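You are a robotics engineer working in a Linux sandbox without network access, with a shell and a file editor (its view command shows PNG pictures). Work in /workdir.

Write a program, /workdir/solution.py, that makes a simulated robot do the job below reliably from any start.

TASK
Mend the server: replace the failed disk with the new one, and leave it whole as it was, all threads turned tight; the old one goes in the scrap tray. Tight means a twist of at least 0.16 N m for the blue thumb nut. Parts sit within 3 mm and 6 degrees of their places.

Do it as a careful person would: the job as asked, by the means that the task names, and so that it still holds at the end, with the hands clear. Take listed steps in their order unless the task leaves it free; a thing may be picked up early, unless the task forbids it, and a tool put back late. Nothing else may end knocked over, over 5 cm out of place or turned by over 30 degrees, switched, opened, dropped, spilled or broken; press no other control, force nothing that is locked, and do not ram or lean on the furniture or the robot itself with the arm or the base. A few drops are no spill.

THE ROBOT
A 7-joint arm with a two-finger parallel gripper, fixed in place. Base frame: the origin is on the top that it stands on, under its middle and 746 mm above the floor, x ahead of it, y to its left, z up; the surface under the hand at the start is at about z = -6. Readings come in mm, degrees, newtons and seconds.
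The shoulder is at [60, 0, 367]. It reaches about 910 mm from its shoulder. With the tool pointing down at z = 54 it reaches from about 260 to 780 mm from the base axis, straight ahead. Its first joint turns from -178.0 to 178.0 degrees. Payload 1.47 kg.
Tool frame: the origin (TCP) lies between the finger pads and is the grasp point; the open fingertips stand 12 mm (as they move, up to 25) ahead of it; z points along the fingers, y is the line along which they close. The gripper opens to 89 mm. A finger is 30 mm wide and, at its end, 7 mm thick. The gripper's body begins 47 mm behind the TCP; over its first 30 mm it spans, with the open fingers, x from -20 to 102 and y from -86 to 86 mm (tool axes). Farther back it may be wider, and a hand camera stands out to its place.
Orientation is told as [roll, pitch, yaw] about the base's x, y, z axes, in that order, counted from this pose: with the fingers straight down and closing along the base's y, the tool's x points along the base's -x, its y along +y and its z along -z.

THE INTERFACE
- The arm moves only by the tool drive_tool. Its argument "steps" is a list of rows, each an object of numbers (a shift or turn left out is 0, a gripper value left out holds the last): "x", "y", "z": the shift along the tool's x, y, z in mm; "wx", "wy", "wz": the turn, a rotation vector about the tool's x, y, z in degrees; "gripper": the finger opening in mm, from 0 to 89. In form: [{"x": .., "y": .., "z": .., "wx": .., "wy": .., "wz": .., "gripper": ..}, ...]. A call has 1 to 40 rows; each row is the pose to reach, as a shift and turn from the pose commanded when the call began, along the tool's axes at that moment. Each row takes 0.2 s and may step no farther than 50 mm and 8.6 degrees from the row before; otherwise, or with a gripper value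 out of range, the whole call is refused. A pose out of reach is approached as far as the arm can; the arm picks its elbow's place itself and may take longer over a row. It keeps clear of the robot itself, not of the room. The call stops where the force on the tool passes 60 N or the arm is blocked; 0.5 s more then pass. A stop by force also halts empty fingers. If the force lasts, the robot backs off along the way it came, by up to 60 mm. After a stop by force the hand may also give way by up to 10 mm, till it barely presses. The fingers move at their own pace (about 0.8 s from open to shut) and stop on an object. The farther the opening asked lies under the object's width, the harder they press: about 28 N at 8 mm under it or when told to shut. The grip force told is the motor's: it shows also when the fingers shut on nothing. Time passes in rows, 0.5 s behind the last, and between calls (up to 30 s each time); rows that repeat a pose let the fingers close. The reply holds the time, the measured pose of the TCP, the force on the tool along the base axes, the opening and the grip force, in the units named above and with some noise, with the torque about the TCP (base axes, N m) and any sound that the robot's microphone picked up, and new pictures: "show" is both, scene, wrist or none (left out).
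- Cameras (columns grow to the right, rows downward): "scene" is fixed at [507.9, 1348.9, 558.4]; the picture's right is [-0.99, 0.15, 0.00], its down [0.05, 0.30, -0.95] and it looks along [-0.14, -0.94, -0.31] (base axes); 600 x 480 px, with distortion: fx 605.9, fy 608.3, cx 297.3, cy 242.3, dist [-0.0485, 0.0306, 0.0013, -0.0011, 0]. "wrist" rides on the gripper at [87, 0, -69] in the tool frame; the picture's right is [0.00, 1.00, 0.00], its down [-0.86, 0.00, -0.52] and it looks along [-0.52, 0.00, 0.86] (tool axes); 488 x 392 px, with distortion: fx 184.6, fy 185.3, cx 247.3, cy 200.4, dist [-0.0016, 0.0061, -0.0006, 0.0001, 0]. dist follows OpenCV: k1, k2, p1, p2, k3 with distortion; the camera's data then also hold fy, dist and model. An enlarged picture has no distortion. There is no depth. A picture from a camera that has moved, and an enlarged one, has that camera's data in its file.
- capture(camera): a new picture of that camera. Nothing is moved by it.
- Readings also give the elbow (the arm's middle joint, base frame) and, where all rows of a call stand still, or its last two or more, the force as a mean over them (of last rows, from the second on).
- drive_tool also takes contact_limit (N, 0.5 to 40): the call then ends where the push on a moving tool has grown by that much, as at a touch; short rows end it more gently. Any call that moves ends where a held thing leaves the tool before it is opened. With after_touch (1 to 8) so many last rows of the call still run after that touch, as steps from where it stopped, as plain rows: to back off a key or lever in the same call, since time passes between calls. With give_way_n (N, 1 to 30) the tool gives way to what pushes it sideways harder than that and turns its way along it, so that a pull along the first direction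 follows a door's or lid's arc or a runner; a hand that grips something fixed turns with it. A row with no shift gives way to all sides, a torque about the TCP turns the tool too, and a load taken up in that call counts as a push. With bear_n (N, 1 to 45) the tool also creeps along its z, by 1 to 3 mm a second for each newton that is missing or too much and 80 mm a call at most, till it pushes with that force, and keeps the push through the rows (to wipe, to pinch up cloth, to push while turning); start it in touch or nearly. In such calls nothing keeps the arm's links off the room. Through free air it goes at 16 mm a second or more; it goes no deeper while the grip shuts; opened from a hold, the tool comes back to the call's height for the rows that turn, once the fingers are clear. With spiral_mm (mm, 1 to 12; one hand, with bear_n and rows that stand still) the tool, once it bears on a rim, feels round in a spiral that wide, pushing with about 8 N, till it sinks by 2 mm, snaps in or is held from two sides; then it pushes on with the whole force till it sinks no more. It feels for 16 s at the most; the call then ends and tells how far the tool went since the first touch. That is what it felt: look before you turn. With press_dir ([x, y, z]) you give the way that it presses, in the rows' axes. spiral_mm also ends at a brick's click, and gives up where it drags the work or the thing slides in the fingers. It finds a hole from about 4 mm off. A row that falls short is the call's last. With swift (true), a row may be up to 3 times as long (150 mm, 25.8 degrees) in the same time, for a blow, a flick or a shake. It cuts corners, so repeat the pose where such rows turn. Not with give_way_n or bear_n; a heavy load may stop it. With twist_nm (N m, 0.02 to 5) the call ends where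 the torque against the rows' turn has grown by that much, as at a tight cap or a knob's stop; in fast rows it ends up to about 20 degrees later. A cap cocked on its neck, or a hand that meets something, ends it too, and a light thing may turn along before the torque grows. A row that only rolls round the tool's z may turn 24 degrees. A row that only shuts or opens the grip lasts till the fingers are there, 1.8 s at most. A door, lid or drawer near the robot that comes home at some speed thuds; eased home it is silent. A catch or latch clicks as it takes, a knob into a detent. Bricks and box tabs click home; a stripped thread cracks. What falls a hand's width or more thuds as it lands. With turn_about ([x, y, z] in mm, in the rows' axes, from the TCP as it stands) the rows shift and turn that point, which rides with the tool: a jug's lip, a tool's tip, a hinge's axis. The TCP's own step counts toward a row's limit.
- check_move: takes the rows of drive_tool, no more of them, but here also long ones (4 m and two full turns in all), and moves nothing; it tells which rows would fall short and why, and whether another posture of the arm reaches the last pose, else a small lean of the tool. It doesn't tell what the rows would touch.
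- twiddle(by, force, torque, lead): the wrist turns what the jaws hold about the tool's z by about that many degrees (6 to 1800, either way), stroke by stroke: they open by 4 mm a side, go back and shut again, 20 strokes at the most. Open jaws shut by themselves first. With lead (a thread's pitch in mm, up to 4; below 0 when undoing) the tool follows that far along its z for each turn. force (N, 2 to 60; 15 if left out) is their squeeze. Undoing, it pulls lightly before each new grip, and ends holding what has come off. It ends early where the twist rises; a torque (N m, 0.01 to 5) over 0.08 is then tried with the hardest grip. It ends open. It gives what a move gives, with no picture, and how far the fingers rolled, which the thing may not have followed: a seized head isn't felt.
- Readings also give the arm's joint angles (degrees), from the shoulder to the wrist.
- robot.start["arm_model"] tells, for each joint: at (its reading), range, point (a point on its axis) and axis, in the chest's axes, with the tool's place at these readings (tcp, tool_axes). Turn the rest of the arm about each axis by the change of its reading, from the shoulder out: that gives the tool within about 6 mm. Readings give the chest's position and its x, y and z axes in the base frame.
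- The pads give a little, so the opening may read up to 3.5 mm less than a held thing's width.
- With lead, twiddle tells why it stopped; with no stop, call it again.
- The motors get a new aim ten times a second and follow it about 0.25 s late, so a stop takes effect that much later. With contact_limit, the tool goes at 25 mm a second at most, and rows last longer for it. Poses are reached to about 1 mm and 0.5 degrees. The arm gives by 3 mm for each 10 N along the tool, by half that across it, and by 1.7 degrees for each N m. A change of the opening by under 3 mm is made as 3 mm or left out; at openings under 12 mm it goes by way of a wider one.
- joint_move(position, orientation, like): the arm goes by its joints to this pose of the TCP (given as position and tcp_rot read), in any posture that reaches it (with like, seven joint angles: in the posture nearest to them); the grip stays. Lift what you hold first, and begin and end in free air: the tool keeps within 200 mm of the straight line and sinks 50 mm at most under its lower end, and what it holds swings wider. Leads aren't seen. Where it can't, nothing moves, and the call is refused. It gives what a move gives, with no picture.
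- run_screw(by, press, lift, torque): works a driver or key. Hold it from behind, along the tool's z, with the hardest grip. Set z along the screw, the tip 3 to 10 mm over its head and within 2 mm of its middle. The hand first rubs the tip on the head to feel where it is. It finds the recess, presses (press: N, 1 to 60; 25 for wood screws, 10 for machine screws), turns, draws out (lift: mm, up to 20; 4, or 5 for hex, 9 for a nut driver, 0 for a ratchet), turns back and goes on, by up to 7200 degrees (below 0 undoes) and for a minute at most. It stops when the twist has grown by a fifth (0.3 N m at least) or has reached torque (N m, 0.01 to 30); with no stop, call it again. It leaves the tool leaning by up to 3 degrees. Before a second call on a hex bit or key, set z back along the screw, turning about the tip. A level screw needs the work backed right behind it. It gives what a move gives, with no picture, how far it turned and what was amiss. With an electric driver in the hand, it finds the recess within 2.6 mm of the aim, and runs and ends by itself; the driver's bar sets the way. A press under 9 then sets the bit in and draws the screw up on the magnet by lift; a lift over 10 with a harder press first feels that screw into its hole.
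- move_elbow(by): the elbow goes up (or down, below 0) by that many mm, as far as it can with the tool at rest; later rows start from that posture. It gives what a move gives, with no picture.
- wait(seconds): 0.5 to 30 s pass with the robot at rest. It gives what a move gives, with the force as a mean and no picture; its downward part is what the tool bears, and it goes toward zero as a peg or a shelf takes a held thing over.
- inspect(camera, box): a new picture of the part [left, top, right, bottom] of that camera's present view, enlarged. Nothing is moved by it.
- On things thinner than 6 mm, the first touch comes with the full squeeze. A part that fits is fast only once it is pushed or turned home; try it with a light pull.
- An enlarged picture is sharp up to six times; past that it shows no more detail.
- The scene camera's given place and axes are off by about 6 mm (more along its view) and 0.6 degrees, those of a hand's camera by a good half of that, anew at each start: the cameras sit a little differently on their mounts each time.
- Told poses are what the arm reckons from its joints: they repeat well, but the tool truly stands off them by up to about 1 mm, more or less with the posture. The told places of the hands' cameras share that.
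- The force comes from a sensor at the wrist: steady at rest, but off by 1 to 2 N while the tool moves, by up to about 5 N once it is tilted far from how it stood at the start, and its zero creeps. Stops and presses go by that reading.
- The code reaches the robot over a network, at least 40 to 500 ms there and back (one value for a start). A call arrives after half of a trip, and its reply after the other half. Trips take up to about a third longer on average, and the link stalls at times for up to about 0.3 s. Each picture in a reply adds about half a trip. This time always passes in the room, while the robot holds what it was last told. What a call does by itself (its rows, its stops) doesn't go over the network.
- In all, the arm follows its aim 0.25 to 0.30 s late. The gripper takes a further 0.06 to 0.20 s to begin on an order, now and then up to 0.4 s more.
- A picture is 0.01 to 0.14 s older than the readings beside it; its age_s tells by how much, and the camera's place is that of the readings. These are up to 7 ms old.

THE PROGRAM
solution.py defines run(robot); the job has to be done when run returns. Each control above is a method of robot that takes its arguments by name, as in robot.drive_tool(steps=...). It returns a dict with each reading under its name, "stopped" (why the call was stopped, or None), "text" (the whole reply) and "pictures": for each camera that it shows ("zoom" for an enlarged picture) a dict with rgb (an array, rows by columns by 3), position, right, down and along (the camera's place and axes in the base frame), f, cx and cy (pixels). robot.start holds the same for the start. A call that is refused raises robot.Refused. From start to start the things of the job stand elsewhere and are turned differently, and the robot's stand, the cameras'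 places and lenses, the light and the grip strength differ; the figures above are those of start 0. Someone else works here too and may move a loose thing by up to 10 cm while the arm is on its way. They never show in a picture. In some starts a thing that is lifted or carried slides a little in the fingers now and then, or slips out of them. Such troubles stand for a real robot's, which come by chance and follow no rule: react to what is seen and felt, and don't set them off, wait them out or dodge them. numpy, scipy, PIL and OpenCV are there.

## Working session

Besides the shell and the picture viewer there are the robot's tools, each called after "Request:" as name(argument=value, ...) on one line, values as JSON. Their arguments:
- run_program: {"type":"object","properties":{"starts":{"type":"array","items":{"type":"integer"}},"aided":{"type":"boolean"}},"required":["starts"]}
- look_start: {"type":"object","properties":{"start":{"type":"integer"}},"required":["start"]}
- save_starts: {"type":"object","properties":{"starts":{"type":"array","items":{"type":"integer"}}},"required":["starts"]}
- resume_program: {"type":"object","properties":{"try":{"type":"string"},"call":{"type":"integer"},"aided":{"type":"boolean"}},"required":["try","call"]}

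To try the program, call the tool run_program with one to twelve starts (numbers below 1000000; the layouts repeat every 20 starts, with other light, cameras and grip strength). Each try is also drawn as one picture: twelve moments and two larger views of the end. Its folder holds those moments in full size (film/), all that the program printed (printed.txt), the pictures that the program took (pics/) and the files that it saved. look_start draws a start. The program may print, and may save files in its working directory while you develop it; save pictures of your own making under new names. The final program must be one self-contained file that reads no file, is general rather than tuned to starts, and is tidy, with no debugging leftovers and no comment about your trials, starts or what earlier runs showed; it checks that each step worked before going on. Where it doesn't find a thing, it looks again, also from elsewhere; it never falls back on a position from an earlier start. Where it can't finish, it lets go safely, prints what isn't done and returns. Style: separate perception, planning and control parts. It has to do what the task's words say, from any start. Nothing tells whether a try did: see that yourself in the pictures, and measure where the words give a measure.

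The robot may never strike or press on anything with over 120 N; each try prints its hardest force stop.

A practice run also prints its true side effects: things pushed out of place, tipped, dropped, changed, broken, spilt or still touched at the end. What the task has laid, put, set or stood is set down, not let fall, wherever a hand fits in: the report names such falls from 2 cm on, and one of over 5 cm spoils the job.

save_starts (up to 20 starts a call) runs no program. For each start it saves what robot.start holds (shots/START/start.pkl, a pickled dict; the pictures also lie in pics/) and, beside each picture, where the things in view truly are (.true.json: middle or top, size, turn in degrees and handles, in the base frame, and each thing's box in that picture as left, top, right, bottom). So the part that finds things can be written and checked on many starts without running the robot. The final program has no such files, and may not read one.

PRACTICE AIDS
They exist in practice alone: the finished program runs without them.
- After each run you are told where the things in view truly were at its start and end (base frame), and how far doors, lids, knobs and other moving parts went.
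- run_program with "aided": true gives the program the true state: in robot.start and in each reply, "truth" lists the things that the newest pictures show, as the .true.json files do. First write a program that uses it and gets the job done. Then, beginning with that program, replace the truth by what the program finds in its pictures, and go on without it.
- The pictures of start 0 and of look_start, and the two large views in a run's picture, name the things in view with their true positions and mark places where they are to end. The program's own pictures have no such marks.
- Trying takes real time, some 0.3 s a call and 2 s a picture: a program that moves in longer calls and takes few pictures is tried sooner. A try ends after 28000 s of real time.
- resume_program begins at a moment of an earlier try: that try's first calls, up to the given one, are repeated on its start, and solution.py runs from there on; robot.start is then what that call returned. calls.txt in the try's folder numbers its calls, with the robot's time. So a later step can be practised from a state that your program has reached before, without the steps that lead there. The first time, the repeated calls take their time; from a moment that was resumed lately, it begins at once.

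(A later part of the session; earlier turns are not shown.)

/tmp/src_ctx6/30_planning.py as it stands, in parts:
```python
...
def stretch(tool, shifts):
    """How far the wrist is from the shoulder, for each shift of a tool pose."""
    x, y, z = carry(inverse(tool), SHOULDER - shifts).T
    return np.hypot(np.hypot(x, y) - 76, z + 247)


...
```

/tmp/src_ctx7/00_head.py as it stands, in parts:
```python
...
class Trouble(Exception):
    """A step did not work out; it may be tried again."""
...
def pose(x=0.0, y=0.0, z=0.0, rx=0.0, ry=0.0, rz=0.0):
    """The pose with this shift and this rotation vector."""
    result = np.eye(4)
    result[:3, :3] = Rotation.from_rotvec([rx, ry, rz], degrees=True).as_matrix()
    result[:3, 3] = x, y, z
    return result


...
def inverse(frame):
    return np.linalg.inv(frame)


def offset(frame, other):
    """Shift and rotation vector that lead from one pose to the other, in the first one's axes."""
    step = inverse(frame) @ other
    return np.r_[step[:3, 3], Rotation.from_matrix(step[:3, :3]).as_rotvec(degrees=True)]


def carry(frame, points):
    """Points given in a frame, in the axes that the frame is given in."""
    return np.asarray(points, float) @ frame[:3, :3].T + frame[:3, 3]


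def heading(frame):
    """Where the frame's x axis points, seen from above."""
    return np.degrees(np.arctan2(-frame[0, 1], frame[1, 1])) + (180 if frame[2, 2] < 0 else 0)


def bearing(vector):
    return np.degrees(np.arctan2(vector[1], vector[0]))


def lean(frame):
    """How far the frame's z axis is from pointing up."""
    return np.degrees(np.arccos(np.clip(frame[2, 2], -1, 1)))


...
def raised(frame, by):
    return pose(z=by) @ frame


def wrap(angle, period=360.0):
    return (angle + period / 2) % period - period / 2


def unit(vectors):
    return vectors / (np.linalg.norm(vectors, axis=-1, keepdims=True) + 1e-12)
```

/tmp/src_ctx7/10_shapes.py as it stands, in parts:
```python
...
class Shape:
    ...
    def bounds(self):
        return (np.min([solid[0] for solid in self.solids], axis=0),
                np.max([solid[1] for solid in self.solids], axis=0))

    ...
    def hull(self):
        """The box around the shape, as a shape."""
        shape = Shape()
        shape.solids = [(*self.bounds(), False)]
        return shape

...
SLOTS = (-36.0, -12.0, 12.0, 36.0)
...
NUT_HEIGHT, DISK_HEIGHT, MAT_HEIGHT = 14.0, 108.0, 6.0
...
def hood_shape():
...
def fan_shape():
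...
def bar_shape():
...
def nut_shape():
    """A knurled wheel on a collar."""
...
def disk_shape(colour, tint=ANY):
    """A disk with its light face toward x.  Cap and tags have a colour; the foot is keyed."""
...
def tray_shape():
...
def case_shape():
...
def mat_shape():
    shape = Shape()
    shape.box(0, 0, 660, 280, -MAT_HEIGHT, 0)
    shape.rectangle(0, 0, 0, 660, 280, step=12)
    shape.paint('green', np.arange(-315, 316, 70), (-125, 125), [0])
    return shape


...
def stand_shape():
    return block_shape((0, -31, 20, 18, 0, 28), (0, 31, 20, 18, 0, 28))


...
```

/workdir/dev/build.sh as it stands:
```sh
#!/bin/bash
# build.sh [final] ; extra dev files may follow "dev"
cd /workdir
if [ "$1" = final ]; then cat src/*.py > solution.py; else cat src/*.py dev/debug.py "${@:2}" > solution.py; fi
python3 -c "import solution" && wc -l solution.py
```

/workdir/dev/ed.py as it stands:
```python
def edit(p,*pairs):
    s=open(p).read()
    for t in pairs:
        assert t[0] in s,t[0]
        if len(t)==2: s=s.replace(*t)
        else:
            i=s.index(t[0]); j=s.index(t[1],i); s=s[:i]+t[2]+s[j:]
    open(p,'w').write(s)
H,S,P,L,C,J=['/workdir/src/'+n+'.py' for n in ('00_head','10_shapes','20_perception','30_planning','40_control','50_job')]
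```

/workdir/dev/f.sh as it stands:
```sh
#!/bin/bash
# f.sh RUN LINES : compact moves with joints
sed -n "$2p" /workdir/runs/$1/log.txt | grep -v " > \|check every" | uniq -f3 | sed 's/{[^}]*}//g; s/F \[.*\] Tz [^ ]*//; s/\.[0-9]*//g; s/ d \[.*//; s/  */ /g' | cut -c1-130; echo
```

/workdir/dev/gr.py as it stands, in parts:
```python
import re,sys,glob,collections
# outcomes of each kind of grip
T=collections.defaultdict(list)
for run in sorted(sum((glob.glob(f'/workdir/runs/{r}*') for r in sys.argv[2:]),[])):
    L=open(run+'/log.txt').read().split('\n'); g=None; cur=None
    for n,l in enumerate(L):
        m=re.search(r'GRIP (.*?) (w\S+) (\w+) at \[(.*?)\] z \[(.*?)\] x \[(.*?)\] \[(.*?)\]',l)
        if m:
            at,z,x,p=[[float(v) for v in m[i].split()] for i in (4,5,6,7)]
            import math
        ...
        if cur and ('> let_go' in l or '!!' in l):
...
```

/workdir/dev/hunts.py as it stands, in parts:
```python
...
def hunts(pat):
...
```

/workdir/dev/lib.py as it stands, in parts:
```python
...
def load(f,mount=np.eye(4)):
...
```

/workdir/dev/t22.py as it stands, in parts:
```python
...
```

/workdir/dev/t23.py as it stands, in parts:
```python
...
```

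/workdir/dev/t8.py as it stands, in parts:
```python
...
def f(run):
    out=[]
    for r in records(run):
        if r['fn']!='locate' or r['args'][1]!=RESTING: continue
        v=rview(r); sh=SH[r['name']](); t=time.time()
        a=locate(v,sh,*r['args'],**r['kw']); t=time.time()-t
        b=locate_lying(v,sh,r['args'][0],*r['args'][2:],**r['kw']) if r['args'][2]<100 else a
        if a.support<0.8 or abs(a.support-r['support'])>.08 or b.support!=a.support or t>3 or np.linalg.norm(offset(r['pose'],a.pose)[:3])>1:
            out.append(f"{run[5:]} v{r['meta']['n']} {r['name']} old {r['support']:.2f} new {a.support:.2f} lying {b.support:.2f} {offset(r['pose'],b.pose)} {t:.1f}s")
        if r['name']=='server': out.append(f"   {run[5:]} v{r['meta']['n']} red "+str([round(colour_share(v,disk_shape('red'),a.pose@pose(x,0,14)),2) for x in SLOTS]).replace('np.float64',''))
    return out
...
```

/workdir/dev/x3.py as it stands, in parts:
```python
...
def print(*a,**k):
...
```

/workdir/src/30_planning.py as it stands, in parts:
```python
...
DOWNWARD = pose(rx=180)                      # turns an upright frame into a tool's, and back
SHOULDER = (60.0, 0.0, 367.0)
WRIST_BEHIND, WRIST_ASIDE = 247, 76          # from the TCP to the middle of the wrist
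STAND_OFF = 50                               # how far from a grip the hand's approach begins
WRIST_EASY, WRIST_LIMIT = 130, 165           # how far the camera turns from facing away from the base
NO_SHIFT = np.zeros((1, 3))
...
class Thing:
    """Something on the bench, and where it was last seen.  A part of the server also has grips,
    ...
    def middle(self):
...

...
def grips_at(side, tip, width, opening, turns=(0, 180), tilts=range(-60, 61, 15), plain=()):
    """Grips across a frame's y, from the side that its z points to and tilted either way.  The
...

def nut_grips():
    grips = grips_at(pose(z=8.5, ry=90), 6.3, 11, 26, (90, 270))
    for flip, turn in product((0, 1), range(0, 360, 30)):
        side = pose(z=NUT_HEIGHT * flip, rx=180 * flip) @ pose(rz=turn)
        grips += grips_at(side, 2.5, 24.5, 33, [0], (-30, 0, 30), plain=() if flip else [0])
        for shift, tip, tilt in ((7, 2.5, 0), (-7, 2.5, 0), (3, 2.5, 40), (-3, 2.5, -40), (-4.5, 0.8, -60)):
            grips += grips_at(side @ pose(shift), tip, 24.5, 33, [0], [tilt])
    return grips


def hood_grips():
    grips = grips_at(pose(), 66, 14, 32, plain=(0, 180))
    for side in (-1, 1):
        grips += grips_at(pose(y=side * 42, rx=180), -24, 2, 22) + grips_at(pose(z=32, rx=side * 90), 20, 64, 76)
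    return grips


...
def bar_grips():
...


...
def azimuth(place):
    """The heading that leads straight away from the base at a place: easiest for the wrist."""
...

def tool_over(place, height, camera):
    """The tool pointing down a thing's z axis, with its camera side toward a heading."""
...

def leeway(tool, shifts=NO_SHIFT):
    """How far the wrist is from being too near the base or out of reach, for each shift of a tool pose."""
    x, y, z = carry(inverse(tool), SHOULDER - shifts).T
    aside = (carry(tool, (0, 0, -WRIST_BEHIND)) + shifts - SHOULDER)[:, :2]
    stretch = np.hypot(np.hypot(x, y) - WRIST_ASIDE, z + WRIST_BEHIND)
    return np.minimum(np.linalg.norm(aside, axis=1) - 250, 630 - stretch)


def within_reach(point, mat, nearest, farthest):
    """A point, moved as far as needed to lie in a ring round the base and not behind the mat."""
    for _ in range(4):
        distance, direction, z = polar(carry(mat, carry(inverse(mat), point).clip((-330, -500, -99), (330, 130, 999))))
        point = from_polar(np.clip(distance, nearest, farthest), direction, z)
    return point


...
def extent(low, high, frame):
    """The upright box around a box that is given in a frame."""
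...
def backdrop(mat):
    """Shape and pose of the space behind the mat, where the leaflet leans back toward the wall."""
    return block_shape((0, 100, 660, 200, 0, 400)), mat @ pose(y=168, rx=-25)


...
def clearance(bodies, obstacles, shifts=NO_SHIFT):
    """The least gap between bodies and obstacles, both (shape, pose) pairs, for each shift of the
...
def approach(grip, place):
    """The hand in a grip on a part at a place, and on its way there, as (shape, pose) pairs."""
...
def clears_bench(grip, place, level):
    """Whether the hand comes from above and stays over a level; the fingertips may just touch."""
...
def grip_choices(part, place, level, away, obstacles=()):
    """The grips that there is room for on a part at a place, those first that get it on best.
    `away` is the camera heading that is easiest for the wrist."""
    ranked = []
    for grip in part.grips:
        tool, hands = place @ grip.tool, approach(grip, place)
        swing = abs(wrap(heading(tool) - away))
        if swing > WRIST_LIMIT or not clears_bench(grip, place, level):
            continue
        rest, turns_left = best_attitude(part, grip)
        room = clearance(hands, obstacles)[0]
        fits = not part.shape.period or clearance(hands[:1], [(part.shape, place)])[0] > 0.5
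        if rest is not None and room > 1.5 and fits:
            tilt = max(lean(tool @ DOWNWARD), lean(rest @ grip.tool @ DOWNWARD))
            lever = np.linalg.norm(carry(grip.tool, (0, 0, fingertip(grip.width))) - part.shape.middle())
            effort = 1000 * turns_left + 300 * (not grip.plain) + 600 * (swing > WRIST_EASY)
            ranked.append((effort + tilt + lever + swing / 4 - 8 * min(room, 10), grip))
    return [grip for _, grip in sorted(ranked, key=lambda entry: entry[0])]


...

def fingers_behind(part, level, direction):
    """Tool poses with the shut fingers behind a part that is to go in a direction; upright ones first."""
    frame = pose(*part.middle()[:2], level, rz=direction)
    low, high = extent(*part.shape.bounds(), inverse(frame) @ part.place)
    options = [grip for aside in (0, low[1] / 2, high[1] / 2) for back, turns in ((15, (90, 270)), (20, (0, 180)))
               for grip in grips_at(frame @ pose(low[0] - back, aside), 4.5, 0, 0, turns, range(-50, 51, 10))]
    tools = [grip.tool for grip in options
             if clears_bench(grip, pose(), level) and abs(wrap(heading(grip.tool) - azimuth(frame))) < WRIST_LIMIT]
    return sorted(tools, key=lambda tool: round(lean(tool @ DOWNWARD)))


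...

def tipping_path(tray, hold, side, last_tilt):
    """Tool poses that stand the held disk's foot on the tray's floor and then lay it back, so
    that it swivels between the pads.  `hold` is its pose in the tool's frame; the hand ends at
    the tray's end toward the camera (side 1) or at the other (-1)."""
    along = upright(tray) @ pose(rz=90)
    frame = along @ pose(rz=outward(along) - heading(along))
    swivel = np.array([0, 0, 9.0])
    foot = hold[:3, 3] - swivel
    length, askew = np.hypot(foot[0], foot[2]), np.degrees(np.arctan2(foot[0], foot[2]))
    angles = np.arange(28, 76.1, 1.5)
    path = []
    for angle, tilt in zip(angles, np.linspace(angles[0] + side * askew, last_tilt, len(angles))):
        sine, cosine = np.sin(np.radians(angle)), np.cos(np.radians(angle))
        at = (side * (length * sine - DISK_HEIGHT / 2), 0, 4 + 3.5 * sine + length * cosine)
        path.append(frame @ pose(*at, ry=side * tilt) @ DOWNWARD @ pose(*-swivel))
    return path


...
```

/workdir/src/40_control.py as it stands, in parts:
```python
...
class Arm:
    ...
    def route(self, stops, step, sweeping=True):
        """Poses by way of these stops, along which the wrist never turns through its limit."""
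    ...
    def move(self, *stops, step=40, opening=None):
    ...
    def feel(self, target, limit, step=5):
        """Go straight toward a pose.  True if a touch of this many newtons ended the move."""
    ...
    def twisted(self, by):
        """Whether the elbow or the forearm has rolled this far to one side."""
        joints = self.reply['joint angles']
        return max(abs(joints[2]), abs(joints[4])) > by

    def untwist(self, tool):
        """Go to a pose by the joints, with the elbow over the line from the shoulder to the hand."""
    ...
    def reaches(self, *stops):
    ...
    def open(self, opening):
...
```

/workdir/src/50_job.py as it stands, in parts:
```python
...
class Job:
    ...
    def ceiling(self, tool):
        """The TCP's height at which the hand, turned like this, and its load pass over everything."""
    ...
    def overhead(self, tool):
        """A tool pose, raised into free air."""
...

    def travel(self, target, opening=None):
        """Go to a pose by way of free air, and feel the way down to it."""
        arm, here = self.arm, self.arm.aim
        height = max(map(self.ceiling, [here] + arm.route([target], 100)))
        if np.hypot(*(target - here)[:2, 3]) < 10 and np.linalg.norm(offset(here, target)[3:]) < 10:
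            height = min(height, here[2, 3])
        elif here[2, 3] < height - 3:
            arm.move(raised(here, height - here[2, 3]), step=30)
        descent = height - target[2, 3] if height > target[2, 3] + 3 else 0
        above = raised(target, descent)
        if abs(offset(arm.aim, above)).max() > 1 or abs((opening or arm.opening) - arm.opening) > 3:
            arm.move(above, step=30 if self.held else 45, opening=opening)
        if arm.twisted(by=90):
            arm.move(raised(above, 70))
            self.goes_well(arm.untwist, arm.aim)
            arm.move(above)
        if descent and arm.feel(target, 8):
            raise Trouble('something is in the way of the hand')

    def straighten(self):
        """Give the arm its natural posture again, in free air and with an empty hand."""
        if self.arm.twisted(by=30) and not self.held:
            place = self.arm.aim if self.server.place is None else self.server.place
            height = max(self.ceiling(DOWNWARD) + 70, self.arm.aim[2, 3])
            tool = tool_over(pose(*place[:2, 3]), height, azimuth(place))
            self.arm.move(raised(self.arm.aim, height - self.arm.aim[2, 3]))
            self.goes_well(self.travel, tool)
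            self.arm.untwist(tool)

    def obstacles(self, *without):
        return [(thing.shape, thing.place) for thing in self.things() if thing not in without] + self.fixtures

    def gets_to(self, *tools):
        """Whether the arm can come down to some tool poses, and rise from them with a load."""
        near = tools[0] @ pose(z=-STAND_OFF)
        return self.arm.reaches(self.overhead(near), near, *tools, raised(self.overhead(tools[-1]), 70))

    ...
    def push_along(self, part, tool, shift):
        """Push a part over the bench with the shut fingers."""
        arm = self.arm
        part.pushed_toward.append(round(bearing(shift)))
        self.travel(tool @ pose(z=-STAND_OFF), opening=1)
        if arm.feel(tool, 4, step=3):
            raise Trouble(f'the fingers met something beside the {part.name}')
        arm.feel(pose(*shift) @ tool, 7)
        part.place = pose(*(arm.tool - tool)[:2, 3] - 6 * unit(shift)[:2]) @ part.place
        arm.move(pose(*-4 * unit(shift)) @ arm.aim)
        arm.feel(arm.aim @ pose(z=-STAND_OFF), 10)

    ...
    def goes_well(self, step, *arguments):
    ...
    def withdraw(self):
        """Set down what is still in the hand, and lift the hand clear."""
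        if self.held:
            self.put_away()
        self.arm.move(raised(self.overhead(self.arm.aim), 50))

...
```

```bash
cd /workdir; cat > /tmp/e5.py <<'EOF'
exec(open('/workdir/dev/ed.py').read())
edit(L,("def nut_grips():","def hood_grips():",'''def nut_grips():
    grips = grips_at(pose(z=8.5, ry=90), -7, 24.5, 33)
    for flip, turn in product((0, 1), range(0, 360, 30)):
        side = pose(z=NUT_HEIGHT * flip, rx=180 * flip) @ pose(rz=turn)
        grips += grips_at(side, 2.5, 24.5, 33, [0], (-30, 0, 30), plain=() if flip else [0])
        for shift, tip, tilt in ((7, 2.5, 0), (-7, 2.5, 0), (3, 2.5, 40), (-3, 2.5, -40), (3.5 * flip - 8, 0.8, -60)):
            grips += grips_at(side @ pose(shift), tip, 24.5, 33, [0], [tilt])
    return grips


'''),
("600 * (swing > WRIST_EASY)","1500 * (swing > WRIST_EASY)"),
("def leeway(","def within_reach(",'''def stretch(tool, shifts):
    """How far the wrist is from the shoulder, for each shift of a tool pose."""
    x, y, z = carry(inverse(tool), SHOULDER - shifts).T
    return np.hypot(np.hypot(x, y) - WRIST_ASIDE, z + WRIST_BEHIND)


def leeway(tool, shifts=NO_SHIFT):
    """How far the wrist is from being too near, too far or turned too much, for each shift of a tool pose."""
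    wrist = (carry(tool, (0, 0, -WRIST_BEHIND)) + shifts - SHOULDER).T
    swing = abs(wrap(heading(tool) - bearing((tool[:3, 3] + shifts - SHOULDER).T)))
    return np.min([np.hypot(*wrist[:2]) - 250, ARM_LENGTH - stretch(tool, shifts), 3 * (WRIST_EASY - swing)], axis=0)


def drawn_in(tool):
    """A tool pose, moved toward the base as far as the arm's length demands."""
    shifts = carry(pose(rz=azimuth(tool)), np.outer(range(0, 200, 4), (-1, 0, 0)))
    return pose(*shifts[np.argmax(stretch(tool, shifts) < ARM_LENGTH + 5)]) @ tool


'''),
("STAND_OFF = 50 ","ARM_LENGTH = 630                             # from the shoulder to the wrist, with the elbow still bent\nSTAND_OFF = 50 "),
("def fingers_behind(","def tipping_path(",'''def fingers_behind(part, level, way, obstacles):
    """Tool poses with the shut fingers behind a part, from which they can follow it along some
    shifts; upright ones first."""
    frame, tools = pose(*part.middle()[:2], level, rz=bearing(way[-1])), []
    low, high = extent(*part.shape.bounds(), inverse(frame) @ part.place)
    for aside, (back, turns) in product((0, low[1] / 2, high[1] / 2), ((17, (90, 270)), (20, (0, 180)))):
        for grip in grips_at(pose(low[0] - back, aside), 4.5, 0, 0, turns, range(-40, 41, 10)):
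            hands = approach(grip, frame)
            if leeway(frame @ grip.tool, way).min() > 0 and clears_bench(grip, frame, level) \\
                    and min(*clearance(hands, obstacles, way), *clearance(hands, [(part.shape, part.place)])) > 3:
                tools.append(frame @ grip.tool)
    return sorted(tools, key=lambda tool: round(lean(tool @ DOWNWARD)))


def pushes(part, level, mat, obstacles):
    """Ways to push a part to where it is easy to grip: the tool's first pose, and its shift.  Short
    ones come first, those in a direction already tried or over the mat's rim last."""
    ranked = []
    for direction, length in product(heading(mat) + np.arange(0, 360, 90), range(10, 171, 20)):
        ahead = pose(rz=direction)[:3, 0]
        goal, way = pose(*length * ahead) @ part.place, np.linspace(0, (length + 20) * ahead, 9)
        room = clearance([(part.shape.hull(), part.place)], obstacles, way)
        if room.min() < min(room[0], 3) - 4:
            continue
        tools = [goal @ grip.tool for grip in grip_choices(part, goal, level, azimuth(goal), obstacles)]
        tilts = [lean(tool @ DOWNWARD) for tool in tools if leeway(tool)[0] > 10]
        if tilts:
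            outside = np.abs(extent(*part.shape.bounds(), inverse(mat) @ goal)) > mat_shape().bounds()[1] - 4
            tried = part.pushed_toward.count(round(bearing(ahead)))
            ranked.append((length + 3 * min(tilts) + 200 * outside[:, :2].any() + 40 * tried, way))
    for _, way in sorted(ranked, key=lambda entry: entry[0]):
        for tool in fingers_behind(part, level, way, obstacles)[:2]:
            yield tool, way[-1]


'''))
edit(C,('''        """Whether the elbow or the forearm has rolled this far to one side."""
''','''        """Whether the elbow or the forearm has rolled this far to one side, or the elbow is overstretched."""
'''),("abs(joints[4])) > by","abs(joints[4])) > by or joints[3] < 25"))
edit(J,("    def travel(","    def obstacles(",'''    def travel(self, target, opening=None):
        """Go to a pose by way of free air, and feel the way down to it."""
        arm, here = self.arm, self.arm.aim
        height = max(map(self.ceiling, [here] + arm.route([target], 100)))
        if np.hypot(*(target - here)[:2, 3]) < 10 and np.linalg.norm(offset(here, target)[3:]) < 10:
            height = min(height, here[2, 3])
        elif here[2, 3] < height - 3:
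            arm.move(drawn_in(raised(here, height - here[2, 3])), step=30)
        descent = height - target[2, 3] if height > target[2, 3] + 3 else 0
        above = drawn_in(raised(target, descent))
        if abs(offset(arm.aim, above)).max() > 1 or abs((opening or arm.opening) - arm.opening) > 3:
            arm.move(above, step=30 if self.held else 45, opening=opening)
        if descent and arm.twisted(by=90):
            arm.move(drawn_in(raised(above, 70)))
            self.goes_well(arm.untwist, arm.aim)
            arm.move(above)
        if descent and arm.feel(target, 8):
            raise Trouble('something is in the way of the hand')

    def straighten(self):
        """Give the arm its natural posture again, in free air and with an empty hand."""
        arm = self.arm
        if arm.twisted(by=30) and not self.held:
            place = arm.aim if self.server.place is None else self.server.place
            height = max(self.ceiling(DOWNWARD) + 70, arm.aim[2, 3])
            tool = drawn_in(tool_over(pose(*place[:2, 3]), height, azimuth(place)))
            self.goes_well(arm.move, drawn_in(raised(arm.aim, height - arm.aim[2, 3])), tool)
            if arm.tool[2, 3] > height - 80:
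                arm.untwist(tool)

'''),
("return self.arm.reaches(self.overhead(near), near, *tools, raised(self.overhead(tools[-1]), 70))",
 "high = drawn_in(raised(self.overhead(tools[-1]), 70))\n        return self.arm.reaches(drawn_in(self.overhead(near)), near, *tools, high)"),
("self.arm.move(raised(self.overhead(self.arm.aim), 50))","self.arm.move(drawn_in(raised(self.overhead(self.arm.aim), 50)))"))
EOF
python3 /tmp/e5.py; export OMP_NUM_THREADS=1; python3 dev/t23.py; python3 dev/t22.py; python3 dev/t15.py 2>&1 | sed 's/np.float64//g; s/True/T/g; s/\.//g; s/  */ /g' | head -20 | cut -c1-150 | head -6
```

```text
fan [(8, 10, 130.0, 0.0), (-14, 10, 150.0, -0.0), (-28, 10, -110.0, -0.0), (-29, 20, -110.0, -0.0)] 1.9
bar [None, (25, 20, 50.0, -0.0), None, (14, 20, 70.0, 0.0)] 2.8
nut ['grip', 'grip', None, (-30, 20, -90.0, -0.0)] 2.0
fan [(21, 10, 110.0, -0.0), 'grip', (14, 10, -150.0, -0.0), 'grip'] 0.8
bar [None, (2, 20, -90.0, -0.0), None, (-5, 20, -70.0, -0.0)] 2.4
nut [None, (-23, 20, -90.0, -0.0), 'grip', 'grip'] 2.2
210
hood 0.0 0 [] 0.16
hood 89.99999999999999 22 [[-3,25,-142],[22,33,23],[-11,30,31],[29,23,-72],[-25,24,81],[29,26,-6],[28,-16,-83],[5,25,-1]] 0.11
hood 180.0 1 [[-38,16,250]] 0.18
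mat 0.0 2 [[100,15,152],[17,-62,-84]] 0.12
mat 89.99999999999999 14 [[-35,68,-178],[-108,-10,104],[13,-65,139],[-106,-52,-70],[17,-75,-128],[-85,65,-114],[-54,58,98],[-119,11,66]] 0.05
mat 180.0 3 [[-41,65,163],[-47,69,346],[100,-33,238]] 0.15
90 0 False 24.5 | 90 -90 False 24.5 | 0 30 True 24.5 | 
180 0 False 24.5 | 90 90 False 24.5 | 0 30 True 24.5 | 
((4720), (-1360)) [142 110]h-180l0 [190 110]h-180l0 [ 0 -193]h-180l0 [ 208 -193]h-180l0 [ 136 -281]h-180l0 [T, T, T, T, T, T] 31s
((-4220), (-3110)) [-162 -74]h-45l0 [-218 6]h-45l0 [-178 94]h0l0 [ 0 -193]h0l0 [158 110]h0l0 [T, T, T, T, T, T] 30s
((4990), (-1640)) [ -0 -185]h-135l0 [142 110]h-180l0 [-120 -193]h-180l0 [ 112 -193]h-180l0 [ 16 -281]h-180l0 [T, T, T, T, T, T] 31s
((5020), (-1330)) [142 110]h-180l0 [190 110]h-180l0 [ 0 -193]h-180l0 [ 208 -193]h-180l0 [ 136 -281]h-180l0 [T, T, T, T, T, T] 30s
((-4670), (-1850)) [-210 70]h-45l0 [-154 -74]h-45l0 [ 0 -193]h0l0 [ 168 -193]h0l0 [158 110]h0l0 [T, T, T, T, T, T] 30s
((5050), (-2590)) [ -0 -185]h-135l0 [ -72 -185]h-135l0 [ 120 -193]h-180l0 [ -48 -273]h-180l0 [142 110]h-180l0 [T, T, T, T, T, T] 31s
```

```bash
cd /workdir; cat > /tmp/e6.py <<'EOF'
exec(open('/workdir/dev/ed.py').read())
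edit(L,("product((0, low[1] / 2, high[1] / 2), ((17,","product((0, -0.5, 0.5, -0.9, 0.9), ((17,"),("pose(low[0] - back, aside)","pose(low[0] - back, aside * high[1])"))
EOF
python3 /tmp/e6.py; export OMP_NUM_THREADS=1; python3 dev/t23.py; dev/build.sh dev dev/x4.py
```

```text
fan [(8, 10, 130.0, 0.0), (-14, 10, 150.0, -0.0), (-28, 10, -110.0, -0.0), (-29, 0, -110.0, -0.0)] 2.1
bar [(19, 20, 70.0, 0.0), (25, 20, 50.0, -0.0), None, (14, 20, 70.0, 0.0)] 2.7
nut ['grip', 'grip', None, (-30, 20, -90.0, -0.0)] 2.3
fan [(21, 10, 110.0, -0.0), 'grip', (14, 10, -150.0, -0.0), 'grip'] 0.9
bar [None, (2, 20, -90.0, -0.0), (-12, 20, -70.0, -0.0), (-5, 20, -70.0, -0.0)] 2.3
nut [None, (-23, 20, -90.0, -0.0), 'grip', 'grip'] 2.4
2162 solution.py
```

Request:
run_program(starts=[0,3,4,5,6,8,9], aided=true)

```text
start 0: the program ran to its end; ended at 851 s after 350 calls; force stops 0; side effects: none; picture: runs/033_start0/film.png
truly, at the start (base frame, mm): silver hood middle [389.0, 300.0, 124.0], turned -126.0 degrees; new disk middle [284.0, 191.0, 54.0], turned -126.0 degrees; blue thumb nut middle [423.0, 347.0, 157.0], turned 155.0 degrees; blue thumb nut middle [354.0, 253.0, 156.0], turned -91.0 degrees; scrap tray top [230.0, 100.0, 4.0], turned -126.0 degrees; server case middle [389.0, 300.0, 80.0], turned -126.0 degrees; small green work tray middle [397.0, 294.0, 11.0], turned -126.0 degrees
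truly, at the end (base frame, mm): yellow clamp bar middle [433.0, 219.0, 5.0], turned -126.0 degrees; twin fan deck middle [462.0, 526.0, 7.0], turned -126.0 degrees; silver hood middle [228.0, 407.0, 34.0], turned -125.0 degrees; good disk middle [409.0, 329.0, 68.0], turned -126.0 degrees; good disk middle [395.0, 309.0, 68.0], turned -126.0 degrees; new disk middle [284.0, 190.0, 54.0], turned -126.0 degrees; good disk middle [367.0, 270.0, 68.0], turned -126.0 degrees; blue thumb nut middle [486.0, 450.0, 7.0], turned 125.0 degrees; blue thumb nut middle [534.0, 394.0, 7.0], turned 49.0 degrees; failed disk middle [381.0, 290.0, 68.0], turned -126.0 degrees; server case middle [388.0, 300.0, 80.0], turned -126.0 degrees; server leaflet middle [617.0, 139.0, 126.0], turned -128.0 degrees; small green work tray middle [396.0, 294.0, 11.0], turned -126.0 degrees; scrap tray middle [230.0, 100.0, 15.0], turned -126.0 degrees
Trouble: FORCED first thumb nut.
Trouble: FORCED second thumb nut.
Trouble: FORCED fan deck.
Trouble: FORCED clamp bar.
Trouble: there is no way to grip the clamp bar.
Trouble: there is no way to grip the clamp bar.
Trouble: there is no way to grip the clamp bar.
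GIVEN UP clamp bar
The server is mended.
t 850.5

start 3: the program ran to its end; ended at 1154 s after 497 calls; force stops 0; side effects: none; picture: runs/033_start3/film.png
truly, at the start (base frame, mm): silver hood middle [488.0, -177.0, 127.0], turned 175.0 degrees; new disk middle [341.0, -144.0, 57.0], turned 175.0 degrees; blue thumb nut middle [546.0, -183.0, 159.0], turned 175.0 degrees; blue thumb nut middle [430.0, -172.0, 159.0], turned 175.0 degrees; scrap tray top [235.0, -144.0, 7.0], turned 175.0 degrees; server case middle [488.0, -177.0, 83.0], turned 175.0 degrees
truly, at the end (base frame, mm): yellow clamp bar middle [338.0, -275.0, 8.0], turned 175.0 degrees; twin fan deck middle [713.0, -125.0, 10.0], turned 174.0 degrees; silver hood middle [507.0, 15.0, 37.0], turned 175.0 degrees; good disk middle [524.0, -181.0, 71.0], turned 175.0 degrees; good disk middle [500.0, -178.0, 71.0], turned 175.0 degrees; new disk middle [341.0, -144.0, 57.0], turned 175.0 degrees; good disk middle [452.0, -174.0, 71.0], turned 175.0 degrees; blue thumb nut middle [651.0, -182.0, 10.0], turned 63.0 degrees; blue thumb nut middle [645.0, -255.0, 10.0], turned 150.0 degrees; failed disk middle [476.0, -176.0, 71.0], turned 175.0 degrees; scrap tray top [235.0, -144.0, 7.0], turned 175.0 degrees; server case middle [488.0, -177.0, 83.0], turned 175.0 degrees; scrap tray middle [235.0, -144.0, 18.0], turned 175.0 degrees; server leaflet middle [493.0, -486.0, 130.0], turned 178.0 degrees; small green work tray middle [487.0, -187.0, 14.0], turned 175.0 degrees
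Trouble: FORCED first thumb nut.
Trouble: FORCED second thumb nut.
Trouble: it found no way there; nothing moved.
Trouble: the arm fell short of its aim.
Trouble: FORCED fan deck.
Trouble: FORCED clamp bar.
The server is mended.
t 1154.3

start 4: the program ran to its end; ended at 1338 s after 632 calls; force stops 0; side effects: none; picture: runs/033_start4/film.png
truly, at the start (base frame, mm): silver hood middle [401.0, -303.0, 128.0], turned -59.0 degrees; new disk middle [462.0, -442.0, 57.0], turned -59.0 degrees; blue thumb nut middle [371.0, -254.0, 159.0], turned -59.0 degrees; blue thumb nut middle [431.0, -353.0, 159.0], turned -59.0 degrees; scrap tray top [525.0, -526.0, 7.0], turned -59.0 degrees; server case middle [401.0, -303.0, 83.0], turned -59.0 degrees; small green work tray middle [410.0, -298.0, 14.0], turned -59.0 degrees
truly, at the end (base frame, mm): yellow clamp bar middle [305.0, -116.0, 8.0], turned -58.0 degrees; twin fan deck middle [407.0, -129.0, 10.0], turned -58.0 degrees; silver hood middle [238.0, -404.0, 37.0], turned -58.0 degrees; good disk middle [382.0, -273.0, 71.0], turned -58.0 degrees; good disk middle [395.0, -294.0, 71.0], turned -58.0 degrees; new disk middle [462.0, -442.0, 57.0], turned -59.0 degrees; good disk middle [420.0, -335.0, 71.0], turned -58.0 degrees; blue thumb nut middle [321.0, -528.0, 4.0], turned 53.0 degrees; blue thumb nut middle [249.0, -545.0, 4.0], turned -141.0 degrees; failed disk middle [407.0, -314.0, 71.0], turned -58.0 degrees; scrap tray top [525.0, -527.0, 7.0], turned -59.0 degrees; server case middle [401.0, -304.0, 83.0], turned -58.0 degrees; small green work tray middle [410.0, -298.0, 14.0], turned -59.0 degrees; server leaflet middle [638.0, -137.0, 130.0], turned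 -53.0 degrees
Trouble: FORCED first thumb nut.
Trouble: it found no way there; nothing moved.
Trouble: FORCED second thumb nut.
Trouble: FORCED fan deck.
Trouble: FORCED clamp bar.
The server is mended.
t 1338.0

start 5: the program ran to its end; ended at 1129 s after 394 calls; force stops 0; side effects: none; picture: runs/033_start5/film.png
truly, at the start (base frame, mm): silver hood middle [538.0, -179.0, 125.0], turned -171.0 degrees; new disk middle [387.0, -182.0, 54.0], turned -171.0 degrees; blue thumb nut middle [595.0, -170.0, 157.0], turned -110.0 degrees; blue thumb nut middle [481.0, -188.0, 157.0], turned 46.0 degrees; scrap tray top [285.0, -208.0, 4.0], turned -171.0 degrees; server case middle [538.0, -179.0, 80.0], turned -171.0 degrees; scrap tray middle [285.0, -208.0, 15.0], turned -171.0 degrees
truly, at the end (base frame, mm): yellow clamp bar middle [517.0, -265.0, 5.0], turned -175.0 degrees; twin fan deck middle [517.0, -93.0, 7.0], turned -172.0 degrees; silver hood middle [704.0, -80.0, 40.0], turned -171.0 degrees; good disk middle [574.0, -174.0, 68.0], turned -171.0 degrees; good disk middle [550.0, -178.0, 68.0], turned -171.0 degrees; new disk middle [387.0, -183.0, 54.0], turned -171.0 degrees; good disk middle [502.0, -185.0, 68.0], turned -171.0 degrees; blue thumb nut middle [598.0, -263.0, 7.0], turned -40.0 degrees; blue thumb nut middle [708.0, -162.0, 7.0], turned 127.0 degrees; failed disk middle [526.0, -181.0, 68.0], turned -171.0 degrees; server case middle [538.0, -179.0, 80.0], turned -171.0 degrees; small green work tray middle [540.0, -189.0, 11.0], turned -171.0 degrees; server leaflet middle [653.0, -469.0, 127.0], turned -176.0 degrees; scrap tray middle [285.0, -208.0, 15.0], turned -171.0 degrees
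Trouble: FORCED first thumb nut.
Trouble: FORCED second thumb nut.
Trouble: there is no way to grip the second thumb nut.
Trouble: there is no way to grip the second thumb nut.
Trouble: there is no way to grip the second thumb nut.
GIVEN UP second thumb nut
Trouble: FORCED fan deck.
Trouble: there is no room to set the hood down.
Trouble: FORCED clamp bar.
Trouble: there is no way to grip the clamp bar.
Trouble: there is no way to grip the clamp bar.
Trouble: there is no way to grip the clamp bar.
GIVEN UP clamp bar
The server is mended.
t 1129.2

start 6: the program ran to its end; ended at 1501 s after 666 calls; force stops 0; side effects: none; picture: runs/033_start6/film.png
truly, at the start (base frame, mm): silver hood middle [492.0, -103.0, 126.0], turned -177.0 degrees; new disk middle [341.0, -90.0, 55.0], turned -177.0 degrees; blue thumb nut middle [550.0, -100.0, 158.0], turned 107.0 degrees; blue thumb nut middle [434.0, -106.0, 158.0], turned 89.0 degrees
truly, at the end (base frame, mm): yellow clamp bar middle [649.0, -6.0, 6.0], turned -177.0 degrees; twin fan deck middle [428.0, -186.0, 8.0], turned 175.0 degrees; silver hood middle [673.0, -181.0, 41.0], turned -177.0 degrees; good disk middle [528.0, -101.0, 69.0], turned -177.0 degrees; good disk middle [504.0, -102.0, 69.0], turned -177.0 degrees; new disk middle [341.0, -91.0, 55.0], turned -177.0 degrees; good disk middle [456.0, -105.0, 69.0], turned -177.0 degrees; blue thumb nut middle [730.0, -42.0, 8.0], turned 45.0 degrees; blue thumb nut middle [662.0, -101.0, 8.0], turned -19.0 degrees; failed disk middle [480.0, -103.0, 69.0], turned -177.0 degrees; server case middle [492.0, -103.0, 81.0], turned -177.0 degrees; small green work tray middle [492.0, -113.0, 12.0], turned -177.0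 degrees; server leaflet middle [517.0, -383.0, 128.0], turned -179.0 degrees
Trouble: FORCED first thumb nut.
Trouble: it found no way there; nothing moved.
Trouble: FORCED second thumb nut.
Trouble: stopped in row 6: the held thing left the tool.
Trouble: stopped in row 4: the held thing left the tool.
Trouble: FORCED fan deck.
Trouble: there is no way to grip the fan deck.
Trouble: FORCED clamp bar.
The server is mended.
t 1500.7

start 8: the program ran to its end; ended at 540 s after 243 calls; force stops 0; side effects: none; picture: runs/033_start8/film.png
truly, at the start (base frame, mm): silver hood middle [436.0, -275.0, 127.0], turned -59.0 degrees; new disk middle [495.0, -414.0, 56.0], turned -59.0 degrees; blue thumb nut middle [406.0, -225.0, 158.0], turned -59.0 degrees; blue thumb nut middle [465.0, -325.0, 158.0], turned -59.0 degrees; scrap tray top [557.0, -499.0, 6.0], turned -59.0 degrees; server case middle [436.0, -275.0, 82.0], turned -59.0 degrees; small green work tray middle [444.0, -270.0, 13.0], turned -59.0 degrees; scrap tray middle [557.0, -499.0, 17.0], turned -59.0 degrees; server leaflet middle [654.0, -43.0, 129.0], turned -61.0 degrees
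truly, at the end (base frame, mm): silver hood middle [436.0, -275.0, 127.0], turned -59.0 degrees; new disk middle [495.0, -414.0, 56.0], turned -59.0 degrees; blue thumb nut middle [290.0, -173.0, 9.0], turned -37.0 degrees; blue thumb nut middle [429.0, -295.0, 163.0], turned -59.0 degrees; scrap tray top [557.0, -500.0, 6.0], turned -59.0 degrees; server case middle [436.0, -275.0, 82.0], turned -59.0 degrees; small green work tray middle [444.0, -270.0, 13.0], turned -59.0 degrees; scrap tray middle [557.0, -500.0, 17.0], turned -59.0 degrees; server leaflet middle [654.0, -43.0, 129.0], turned -61.0 degrees
Trouble: FORCED first thumb nut.
Trouble: the arm fell short of its aim.
Trouble: FORCED second thumb nut.
Trouble: there is no way to grip the second thumb nut.
Trouble: there is no way to grip the second thumb nut.
Trouble: there is no way to grip the second thumb nut.
GIVEN UP second thumb nut
Not done: undo the second thumb nut; take off the hood; take off the fan deck; take off the clamp bar.
t 539.9

start 9: the program ran to its end; ended at 1149 s after 457 calls; force stops 0; side effects: none; picture: runs/033_start9/film.png
truly, at the start (base frame, mm): silver hood middle [395.0, -269.0, 130.0], turned 180.0 degrees; new disk middle [246.0, -247.0, 59.0], turned 180.0 degrees; blue thumb nut middle [453.0, -269.0, 161.0], turned 180.0 degrees; blue thumb nut middle [337.0, -268.0, 161.0], turned -90.0 degrees
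truly, at the end (base frame, mm): yellow clamp bar middle [253.0, -369.0, 10.0], turned 180.0 degrees; twin fan deck middle [406.0, -435.0, 12.0], turned 175.0 degrees; silver hood middle [574.0, -197.0, 46.0], turned -180.0 degrees; good disk middle [431.0, -268.0, 73.0], turned 180.0 degrees; good disk middle [407.0, -268.0, 73.0], turned 180.0 degrees; new disk middle [245.0, -247.0, 59.0], turned 180.0 degrees; good disk middle [359.0, -268.0, 73.0], turned 180.0 degrees; blue thumb nut middle [573.0, -349.0, 12.0], turned -2.0 degrees; failed disk middle [383.0, -268.0, 73.0], turned 180.0 degrees; scrap tray top [140.0, -256.0, 9.0], turned 180.0 degrees; server case middle [395.0, -268.0, 85.0], turned 180.0 degrees; server leaflet middle [372.0, -577.0, 132.0], turned 179.0 degrees; scrap tray middle [140.0, -256.0, 20.0], turned 180.0 degrees; small green work tray middle [395.0, -279.0, 16.0], turned 180.0 degrees
Trouble: FORCED first thumb nut.
Trouble: it found no way there; nothing moved.
Trouble: FORCED second thumb nut.
Trouble: stopped in row 5: the held thing left the tool.
Trouble: there is no way to grip the fan deck.
Trouble: there is no way to grip the fan deck.
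Trouble: there is no way to grip the fan deck.
GIVEN UP fan deck
Trouble: FORCED clamp bar.
The server is mended.
t 1149.0
```

```bash
cd /workdir; for s in 0 5; do n=$(grep -n "no way to grip the clamp" runs/033_start$s/log.txt | head -1 | cut -d: -f1); sed -n "$((n-60)),${n}p" runs/033_start$s/log.txt | grep "GRIP cla\|check \|choose_push" | cut -c9-150 | sort | uniq -c | head -4; done;  grep -m1 "GRIP second.*None" runs/033_start5/log.txt;  grep -m1 "GRIP fan.*None" runs/033_start6/log.txt;  grep -h UNTWIST runs/033_start[3469]/log.txt | sed 's/{[^}]*}//; s/F \[.*\] Tz [^ ]*//;s/\.[0-9]*//g; s/  */ /g' | awk '{k=NF-4; if ($k>30||$k<-30||$(k+2)>30||$(k+2)<-30) print}' | cut -c1-100
```

```text
     17   GRIP clamp bar None [-38.7 -83.4  -0.  179.7   0.1]
     16  > choose_push clamp bar
      4 check every row is in reach
      5   GRIP clamp bar None [-33.9 -80.3   0.2  -3.7   4.4]
      4  > choose_push clamp bar
      2 check every row is in reach
  448.8   GRIP second thumb nut None [  21.  -104.9   14.4  -29.2  179.6]
  932.5   GRIP fan deck None [ -3.1 -88.5  -0.8   1.5   0.1]
 453 send 1 -> [ 74 244 293 29 139] g 23 j 55 -3 -46 138 57 9 -70 
 493 send 1 -> [ 26 248 285 -0 119] g 33 j 44 5 -20 159 34 -46 -8 
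 586 send 1 -> [ 88 176 297 0 120] g 23 j -7 -1 6 133 -167 12 168 
 247 send 1 -> [ -13 -239 286 -45 119] g 33 j -137 -55 72 164 -35 -13 90 
 333 send 1 -> [ 95 -175 297 -0 121] g 23 j -53 0 -10 132 166 10 -168 
 933 send 1 -> [ -0 0 281 16 179] g 33 j -11 0 -31 124 0 56 0 
 337 send 1 -> [101 175 296 0 119] g 23 j 2 -1 6 134 -162 14 165 
 287 send 1 -> [ 65 232 286 -45 120 ] g 33 j -17 -23 28 158 -84 38 128 
```

```bash
cd /workdir; cat > dev/t24.py <<'EOF'
exec(open('/workdir/dev/lib.py').read())
SH={'server':case_shape(),'scrap tray':tray_shape(),'stand of the new disk':stand_shape(),'hood':hood_shape(),'fan deck':fan_shape(),'clamp bar':bar_shape(),'new disk':disk_shape('red')}
def case(run,name,p,at,skip):
    f=open(f'/workdir/runs/{run}/hunts.pkl','rb')
    while True:
        r=pickle.load(f)
        if r['name']==name: break
    P=r['places']; srv=r['server']; mat=P['mat']; p.place=srv@at
    obs=[(SH[k],v) for k,v in P.items() if k in SH and k not in skip]+[backdrop(mat)]+[(disk_shape('red'),srv@pose(x,0,14)) for x in SLOTS]
    lev=mat[2,3]
    for d in range(0,360,90):
        ahead=(srv@pose(rz=d))[:3,0]; o=[]
        for length in (30,70,110,150):
            goal,way=pose(*length*ahead)@p.place,np.linspace(0,(length+20)*ahead,9)
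            room=clearance([(p.shape.hull(),p.place)],obs,way)
            o.append((round(room.min()),len(grip_choices(p,goal,lev,azimuth(goal),obs)),len(fingers_behind(p,lev,way,obs))))
        print(run,d,o)
bar=Thing('b',bar_shape(),bar_grips()); nut=Thing('n',nut_shape(),nut_grips())
case('033_start0','clamp bar',bar,pose(-38.7,-83.4,rz=180),('hood','fan deck'))
case('033_start5','second thumb nut',nut,pose(21,-105,14,rx=180),())
EOF
OMP_NUM_THREADS=1 python3 dev/t24.py
```

```text
033_start0 0 [(23, 0, 2), (23, 4, 0), (23, 10, 0), (23, 19, 0)]
033_start0 90 [(-10, 0, 0), (-10, 0, 0), (-10, 0, 0), (-10, 0, 0)]
033_start0 180 [(23, 2, 0), (11, 3, 0), (11, 1, 0), (11, 2, 0)]
033_start0 270 [(23, 7, 0), (-7, 0, 0), (-28, 0, 0), (-45, 0, 0)]
033_start5 0 [(45, 0, 18), (45, 8, 15), (45, 39, 12), (45, 50, 8)]
033_start5 90 [(-5, 0, 0), (-14, 0, 0), (-14, 0, 0), (-14, 0, 0)]
033_start5 180 [(45, 0, 18), (45, 0, 18), (45, 7, 18), (34, 24, 18)]
033_start5 270 [(11, 0, 0), (-25, 0, 0), (-42, 0, 0), (-59, 0, 0)]
```

```bash
cd /workdir; n=$(grep -n "no way to grip the second" runs/033_start5/log.txt | head -1 | cut -d: -f1); sed -n "$((n-12)),${n}p" runs/033_start5/log.txt | cut -c1-170; python3 - <<'EOF'
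import json,glob,numpy as np
for s in range(20):
    T={}
    for f in glob.glob(f'/workdir/shots/{s}/**/*.true.json',recursive=True):
        d=json.load(open(f)); d=d if isinstance(d,list) else d.get('things',d)
        for t in d: T[t['name']]=t
    if 'server leaflet' in T: print(s,{k:v for k,v in T['server leaflet'].items() if k not in('name','box')})
EOF
```

```text
  605.5     send 5 {'x': -3.5, 'y': -122.5, 'z': -1.0, 'wx': 2.5, 'wy': -8.0, 'wz': -11.3}  -> [ 88.5 -45.5 329.7 -28.6 171.7] F [0.0, 0.4, -0.8] Tz 0.0 g 88.8 j -11 21 -
  608.0     send 6 {'x': -156.8, 'y': -3.0, 'z': -22.7, 'wy': 22.0, 'wz': -0.4}  -> [-49.5  32.9 329.1 -28.4 149.6] F [0.1, 0.7, -1.3] Tz -0.02 g 88.8 j -11 -21 -10 150 -
  610.6     send 6 {'x': 66.3, 'y': 157.1, 'z': 38.7, 'wx': -6.5, 'wy': -14.7, 'wz': 15.3}  -> [ -56.7 -142.3  329.8  -44.8  164.5] F [-0.3, 1.0, -1.4] Tz -0.03 g 88.8 j 
  610.6     locate_anywhere v054 second thumb nut sup 0.88 at [ 46.5 -92.9   5.3 -94.3 179.6] 15.5s
  610.6   GRIP second thumb nut None [ 46.4 -92.9  12.3 -94.3 179.6]
  610.6  > make_room second thumb nut
  610.6 check every row is in reach
  610.6   GRIP first thumb nut w24.5 plain at [ 0.  0. 26.] z [ 0.  0. -1.] x [-0.87  0.5   0.  ] [171.4  -8.1  -0.4 180.    0.1]
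  610.6   GRIP second thumb nut None [ 46.4 -92.9  12.3 -94.3 179.6]
  610.6   GRIP second thumb nut None [ 46.4 -92.9  12.3 -94.3 179.6]
  610.6  > choose_push second thumb nut
  610.6  > choose_push second thumb nut
  610.6  !! make_room Trouble('there is no way to grip the second thumb nut')
1 {'centre': [668.0, -217.0, 124.0], 'size': [420.0, 193.0, 265.0], 'yaw': -81.0, 'tilt': 0, 'foot_top_z': [-8.0, 257.0]}
2 {'centre': [565.0, -434.0, 132.0], 'size': [420.0, 193.0, 265.0], 'yaw': -176.0, 'tilt': 0, 'foot_top_z': [-1.0, 264.0]}
8 {'centre': [654.0, -43.0, 129.0], 'size': [420.0, 193.0, 265.0], 'yaw': -61.0, 'tilt': 0, 'foot_top_z': [-4.0, 261.0]}
15 {'centre': [550.0, -342.0, 129.0], 'size': [420.0, 193.0, 265.0], 'yaw': -163.0, 'tilt': 0, 'foot_top_z': [-4.0, 262.0]}
17 {'centre': [432.0, -585.0, 130.0], 'size': [420.0, 193.0, 265.0], 'yaw': 176.0, 'tilt': 0, 'foot_top_z': [-3.0, 262.0]}
18 {'centre': [21.0, -616.0, 131.0], 'size': [420.0, 193.0, 265.0], 'yaw': 141.0, 'tilt': 0, 'foot_top_z': [-2.0, 263.0]}
```

```bash
cd /workdir; n=$(grep -n "no way to grip the second" runs/033_start5/log.txt | head -1 | cut -d: -f1); sed -n "200,${n}p" runs/033_start5/log.txt | grep "GRIP second\|'contact_limit': [47]}\|!! reach" | sed 's/{[^}]*}//g; s/ Tz [^ ]*//; s/\.[0-9]*//g; s/ j [-0-9 ]*/ /; s/  */ /g' | uniq -f1 | cut -c1-110 | head -14; sed -i '$d' dev/t24.py; sed -i '$d' dev/t24.py; echo "case('033_start5','second thumb nut',nut,pose(46,-93,12.3,rz=-94)@pose(rx=179.6),())" >> dev/t24.py; OMP_NUM_THREADS=1 python3 dev/t24.py
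```

```text
 448 GRIP second thumb nut None [ 21 -104 14 -29 179]
 468 send 17 -> [ -15 -114 28 0 179] F [-0, 0, -0] g 0 
 472 send 15 -> [ 54 -114 28 0 179] F [-0, 0, -0] g 0 
 522 GRIP second thumb nut None [ 43 -95 11 -158 179]
 557 send 17 -> [ 7 -111 28 0 179] F [-0, 0, -0] g 0 
 560 send 14 -> [ 77 -111 28 0 179] F [0, 0, -0] g 0 
 610 GRIP second thumb nut None [ 46 -92 12 -94 179]
033_start5 0 [(32, 3, 0), (32, 19, 0), (32, 51, 0), (32, 54, 0)]
033_start5 90 [(-12, 0, 0), (-12, 0, 0), (-12, 0, 0), (-12, 0, 0)]
033_start5 180 [(32, 0, 0), (32, 0, 0), (32, 2, 0), (32, 9, 0)]
033_start5 270 [(23, 19, 0), (-16, 1, 0), (-36, 0, 0), (-53, 0, 0)]
```

```bash
cd /workdir; cat > /tmp/e7.py <<'EOF'
exec(open('/workdir/dev/ed.py').read())
edit(L,("""    for aside, (back, turns) in product((0, -0.5, 0.5, -0.9, 0.9), ((17, (90, 270)), (20, (0, 180)))):
        for grip in grips_at(pose(low[0] - back, aside * high[1]), 4.5, 0, 0, turns, range(-40, 41, 10)):
""","""    for aside in (0, -0.5, 0.5, -0.9, 0.9):
        turns = (90, 270) if aside else (90, 270, 0, 180)
        for grip in grips_at(pose(low[0] - 19, aside * high[1]), 4.5, 0, 0, turns, range(-40, 41, 10)):
"""),
("grips = grips_at(pose(z=8.5, ry=90), -7, 24.5, 33)\n","rim = pose(z=8.5, ry=90)\n    grips = grips_at(rim, -7, 24.5, 33) + grips_at(rim, 6.3, 11, 26, (90, 270))\n"),
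("""            effort = 1000 * turns_left + 300 * (not grip.plain) + 1500 * (swing > WRIST_EASY)
""","""            effort = 1000 * turns_left + 300 * (not grip.plain) + 150 * (grip.width < 12) + 1500 * (swing > WRIST_EASY)
"""),
("mat @ pose(y=168, rx=-25)","mat @ pose(y=170, rx=-32)"))
edit(J,("- 6 * unit(shift)[:2]","- 10 * unit(shift)[:2]"))
EOF
python3 /tmp/e7.py; export OMP_NUM_THREADS=1; python3 dev/t22.py | tail -2; python3 dev/t23.py;  dev/build.sh; awk 'length>120' src/*.py
```

```text
90 0 False 24.5 | 90 -90 False 24.5 | 0 30 True 24.5 | 
180 0 False 24.5 | 90 90 False 24.5 | 0 30 True 24.5 | 
fan [(8, 10, 130.0, 0.0), (-14, 10, 150.0, -0.0), (-28, 10, -110.0, -0.0), (-29, 0, -110.0, -0.0)] 2.0
bar [(19, 20, 70.0, 0.0), (25, 20, 50.0, -0.0), (6, 20, 70.0, 0.0), (14, 20, 70.0, 0.0)] 2.3
nut ['grip', 'grip', (19, 20, 110.0, -0.0), (-30, 20, -90.0, -0.0)] 1.9
fan [(21, 10, 110.0, -0.0), 'grip', (14, 10, -150.0, -0.0), 'grip'] 0.9
bar [(22, 20, -90.0, -0.0), (2, 20, -90.0, -0.0), (-12, 20, -70.0, -0.0), (-5, 20, -70.0, -0.0)] 1.9
nut [(-28, 20, -90.0, -0.0), (-23, 20, -90.0, -0.0), 'grip', 'grip'] 2.1
2136 solution.py
```

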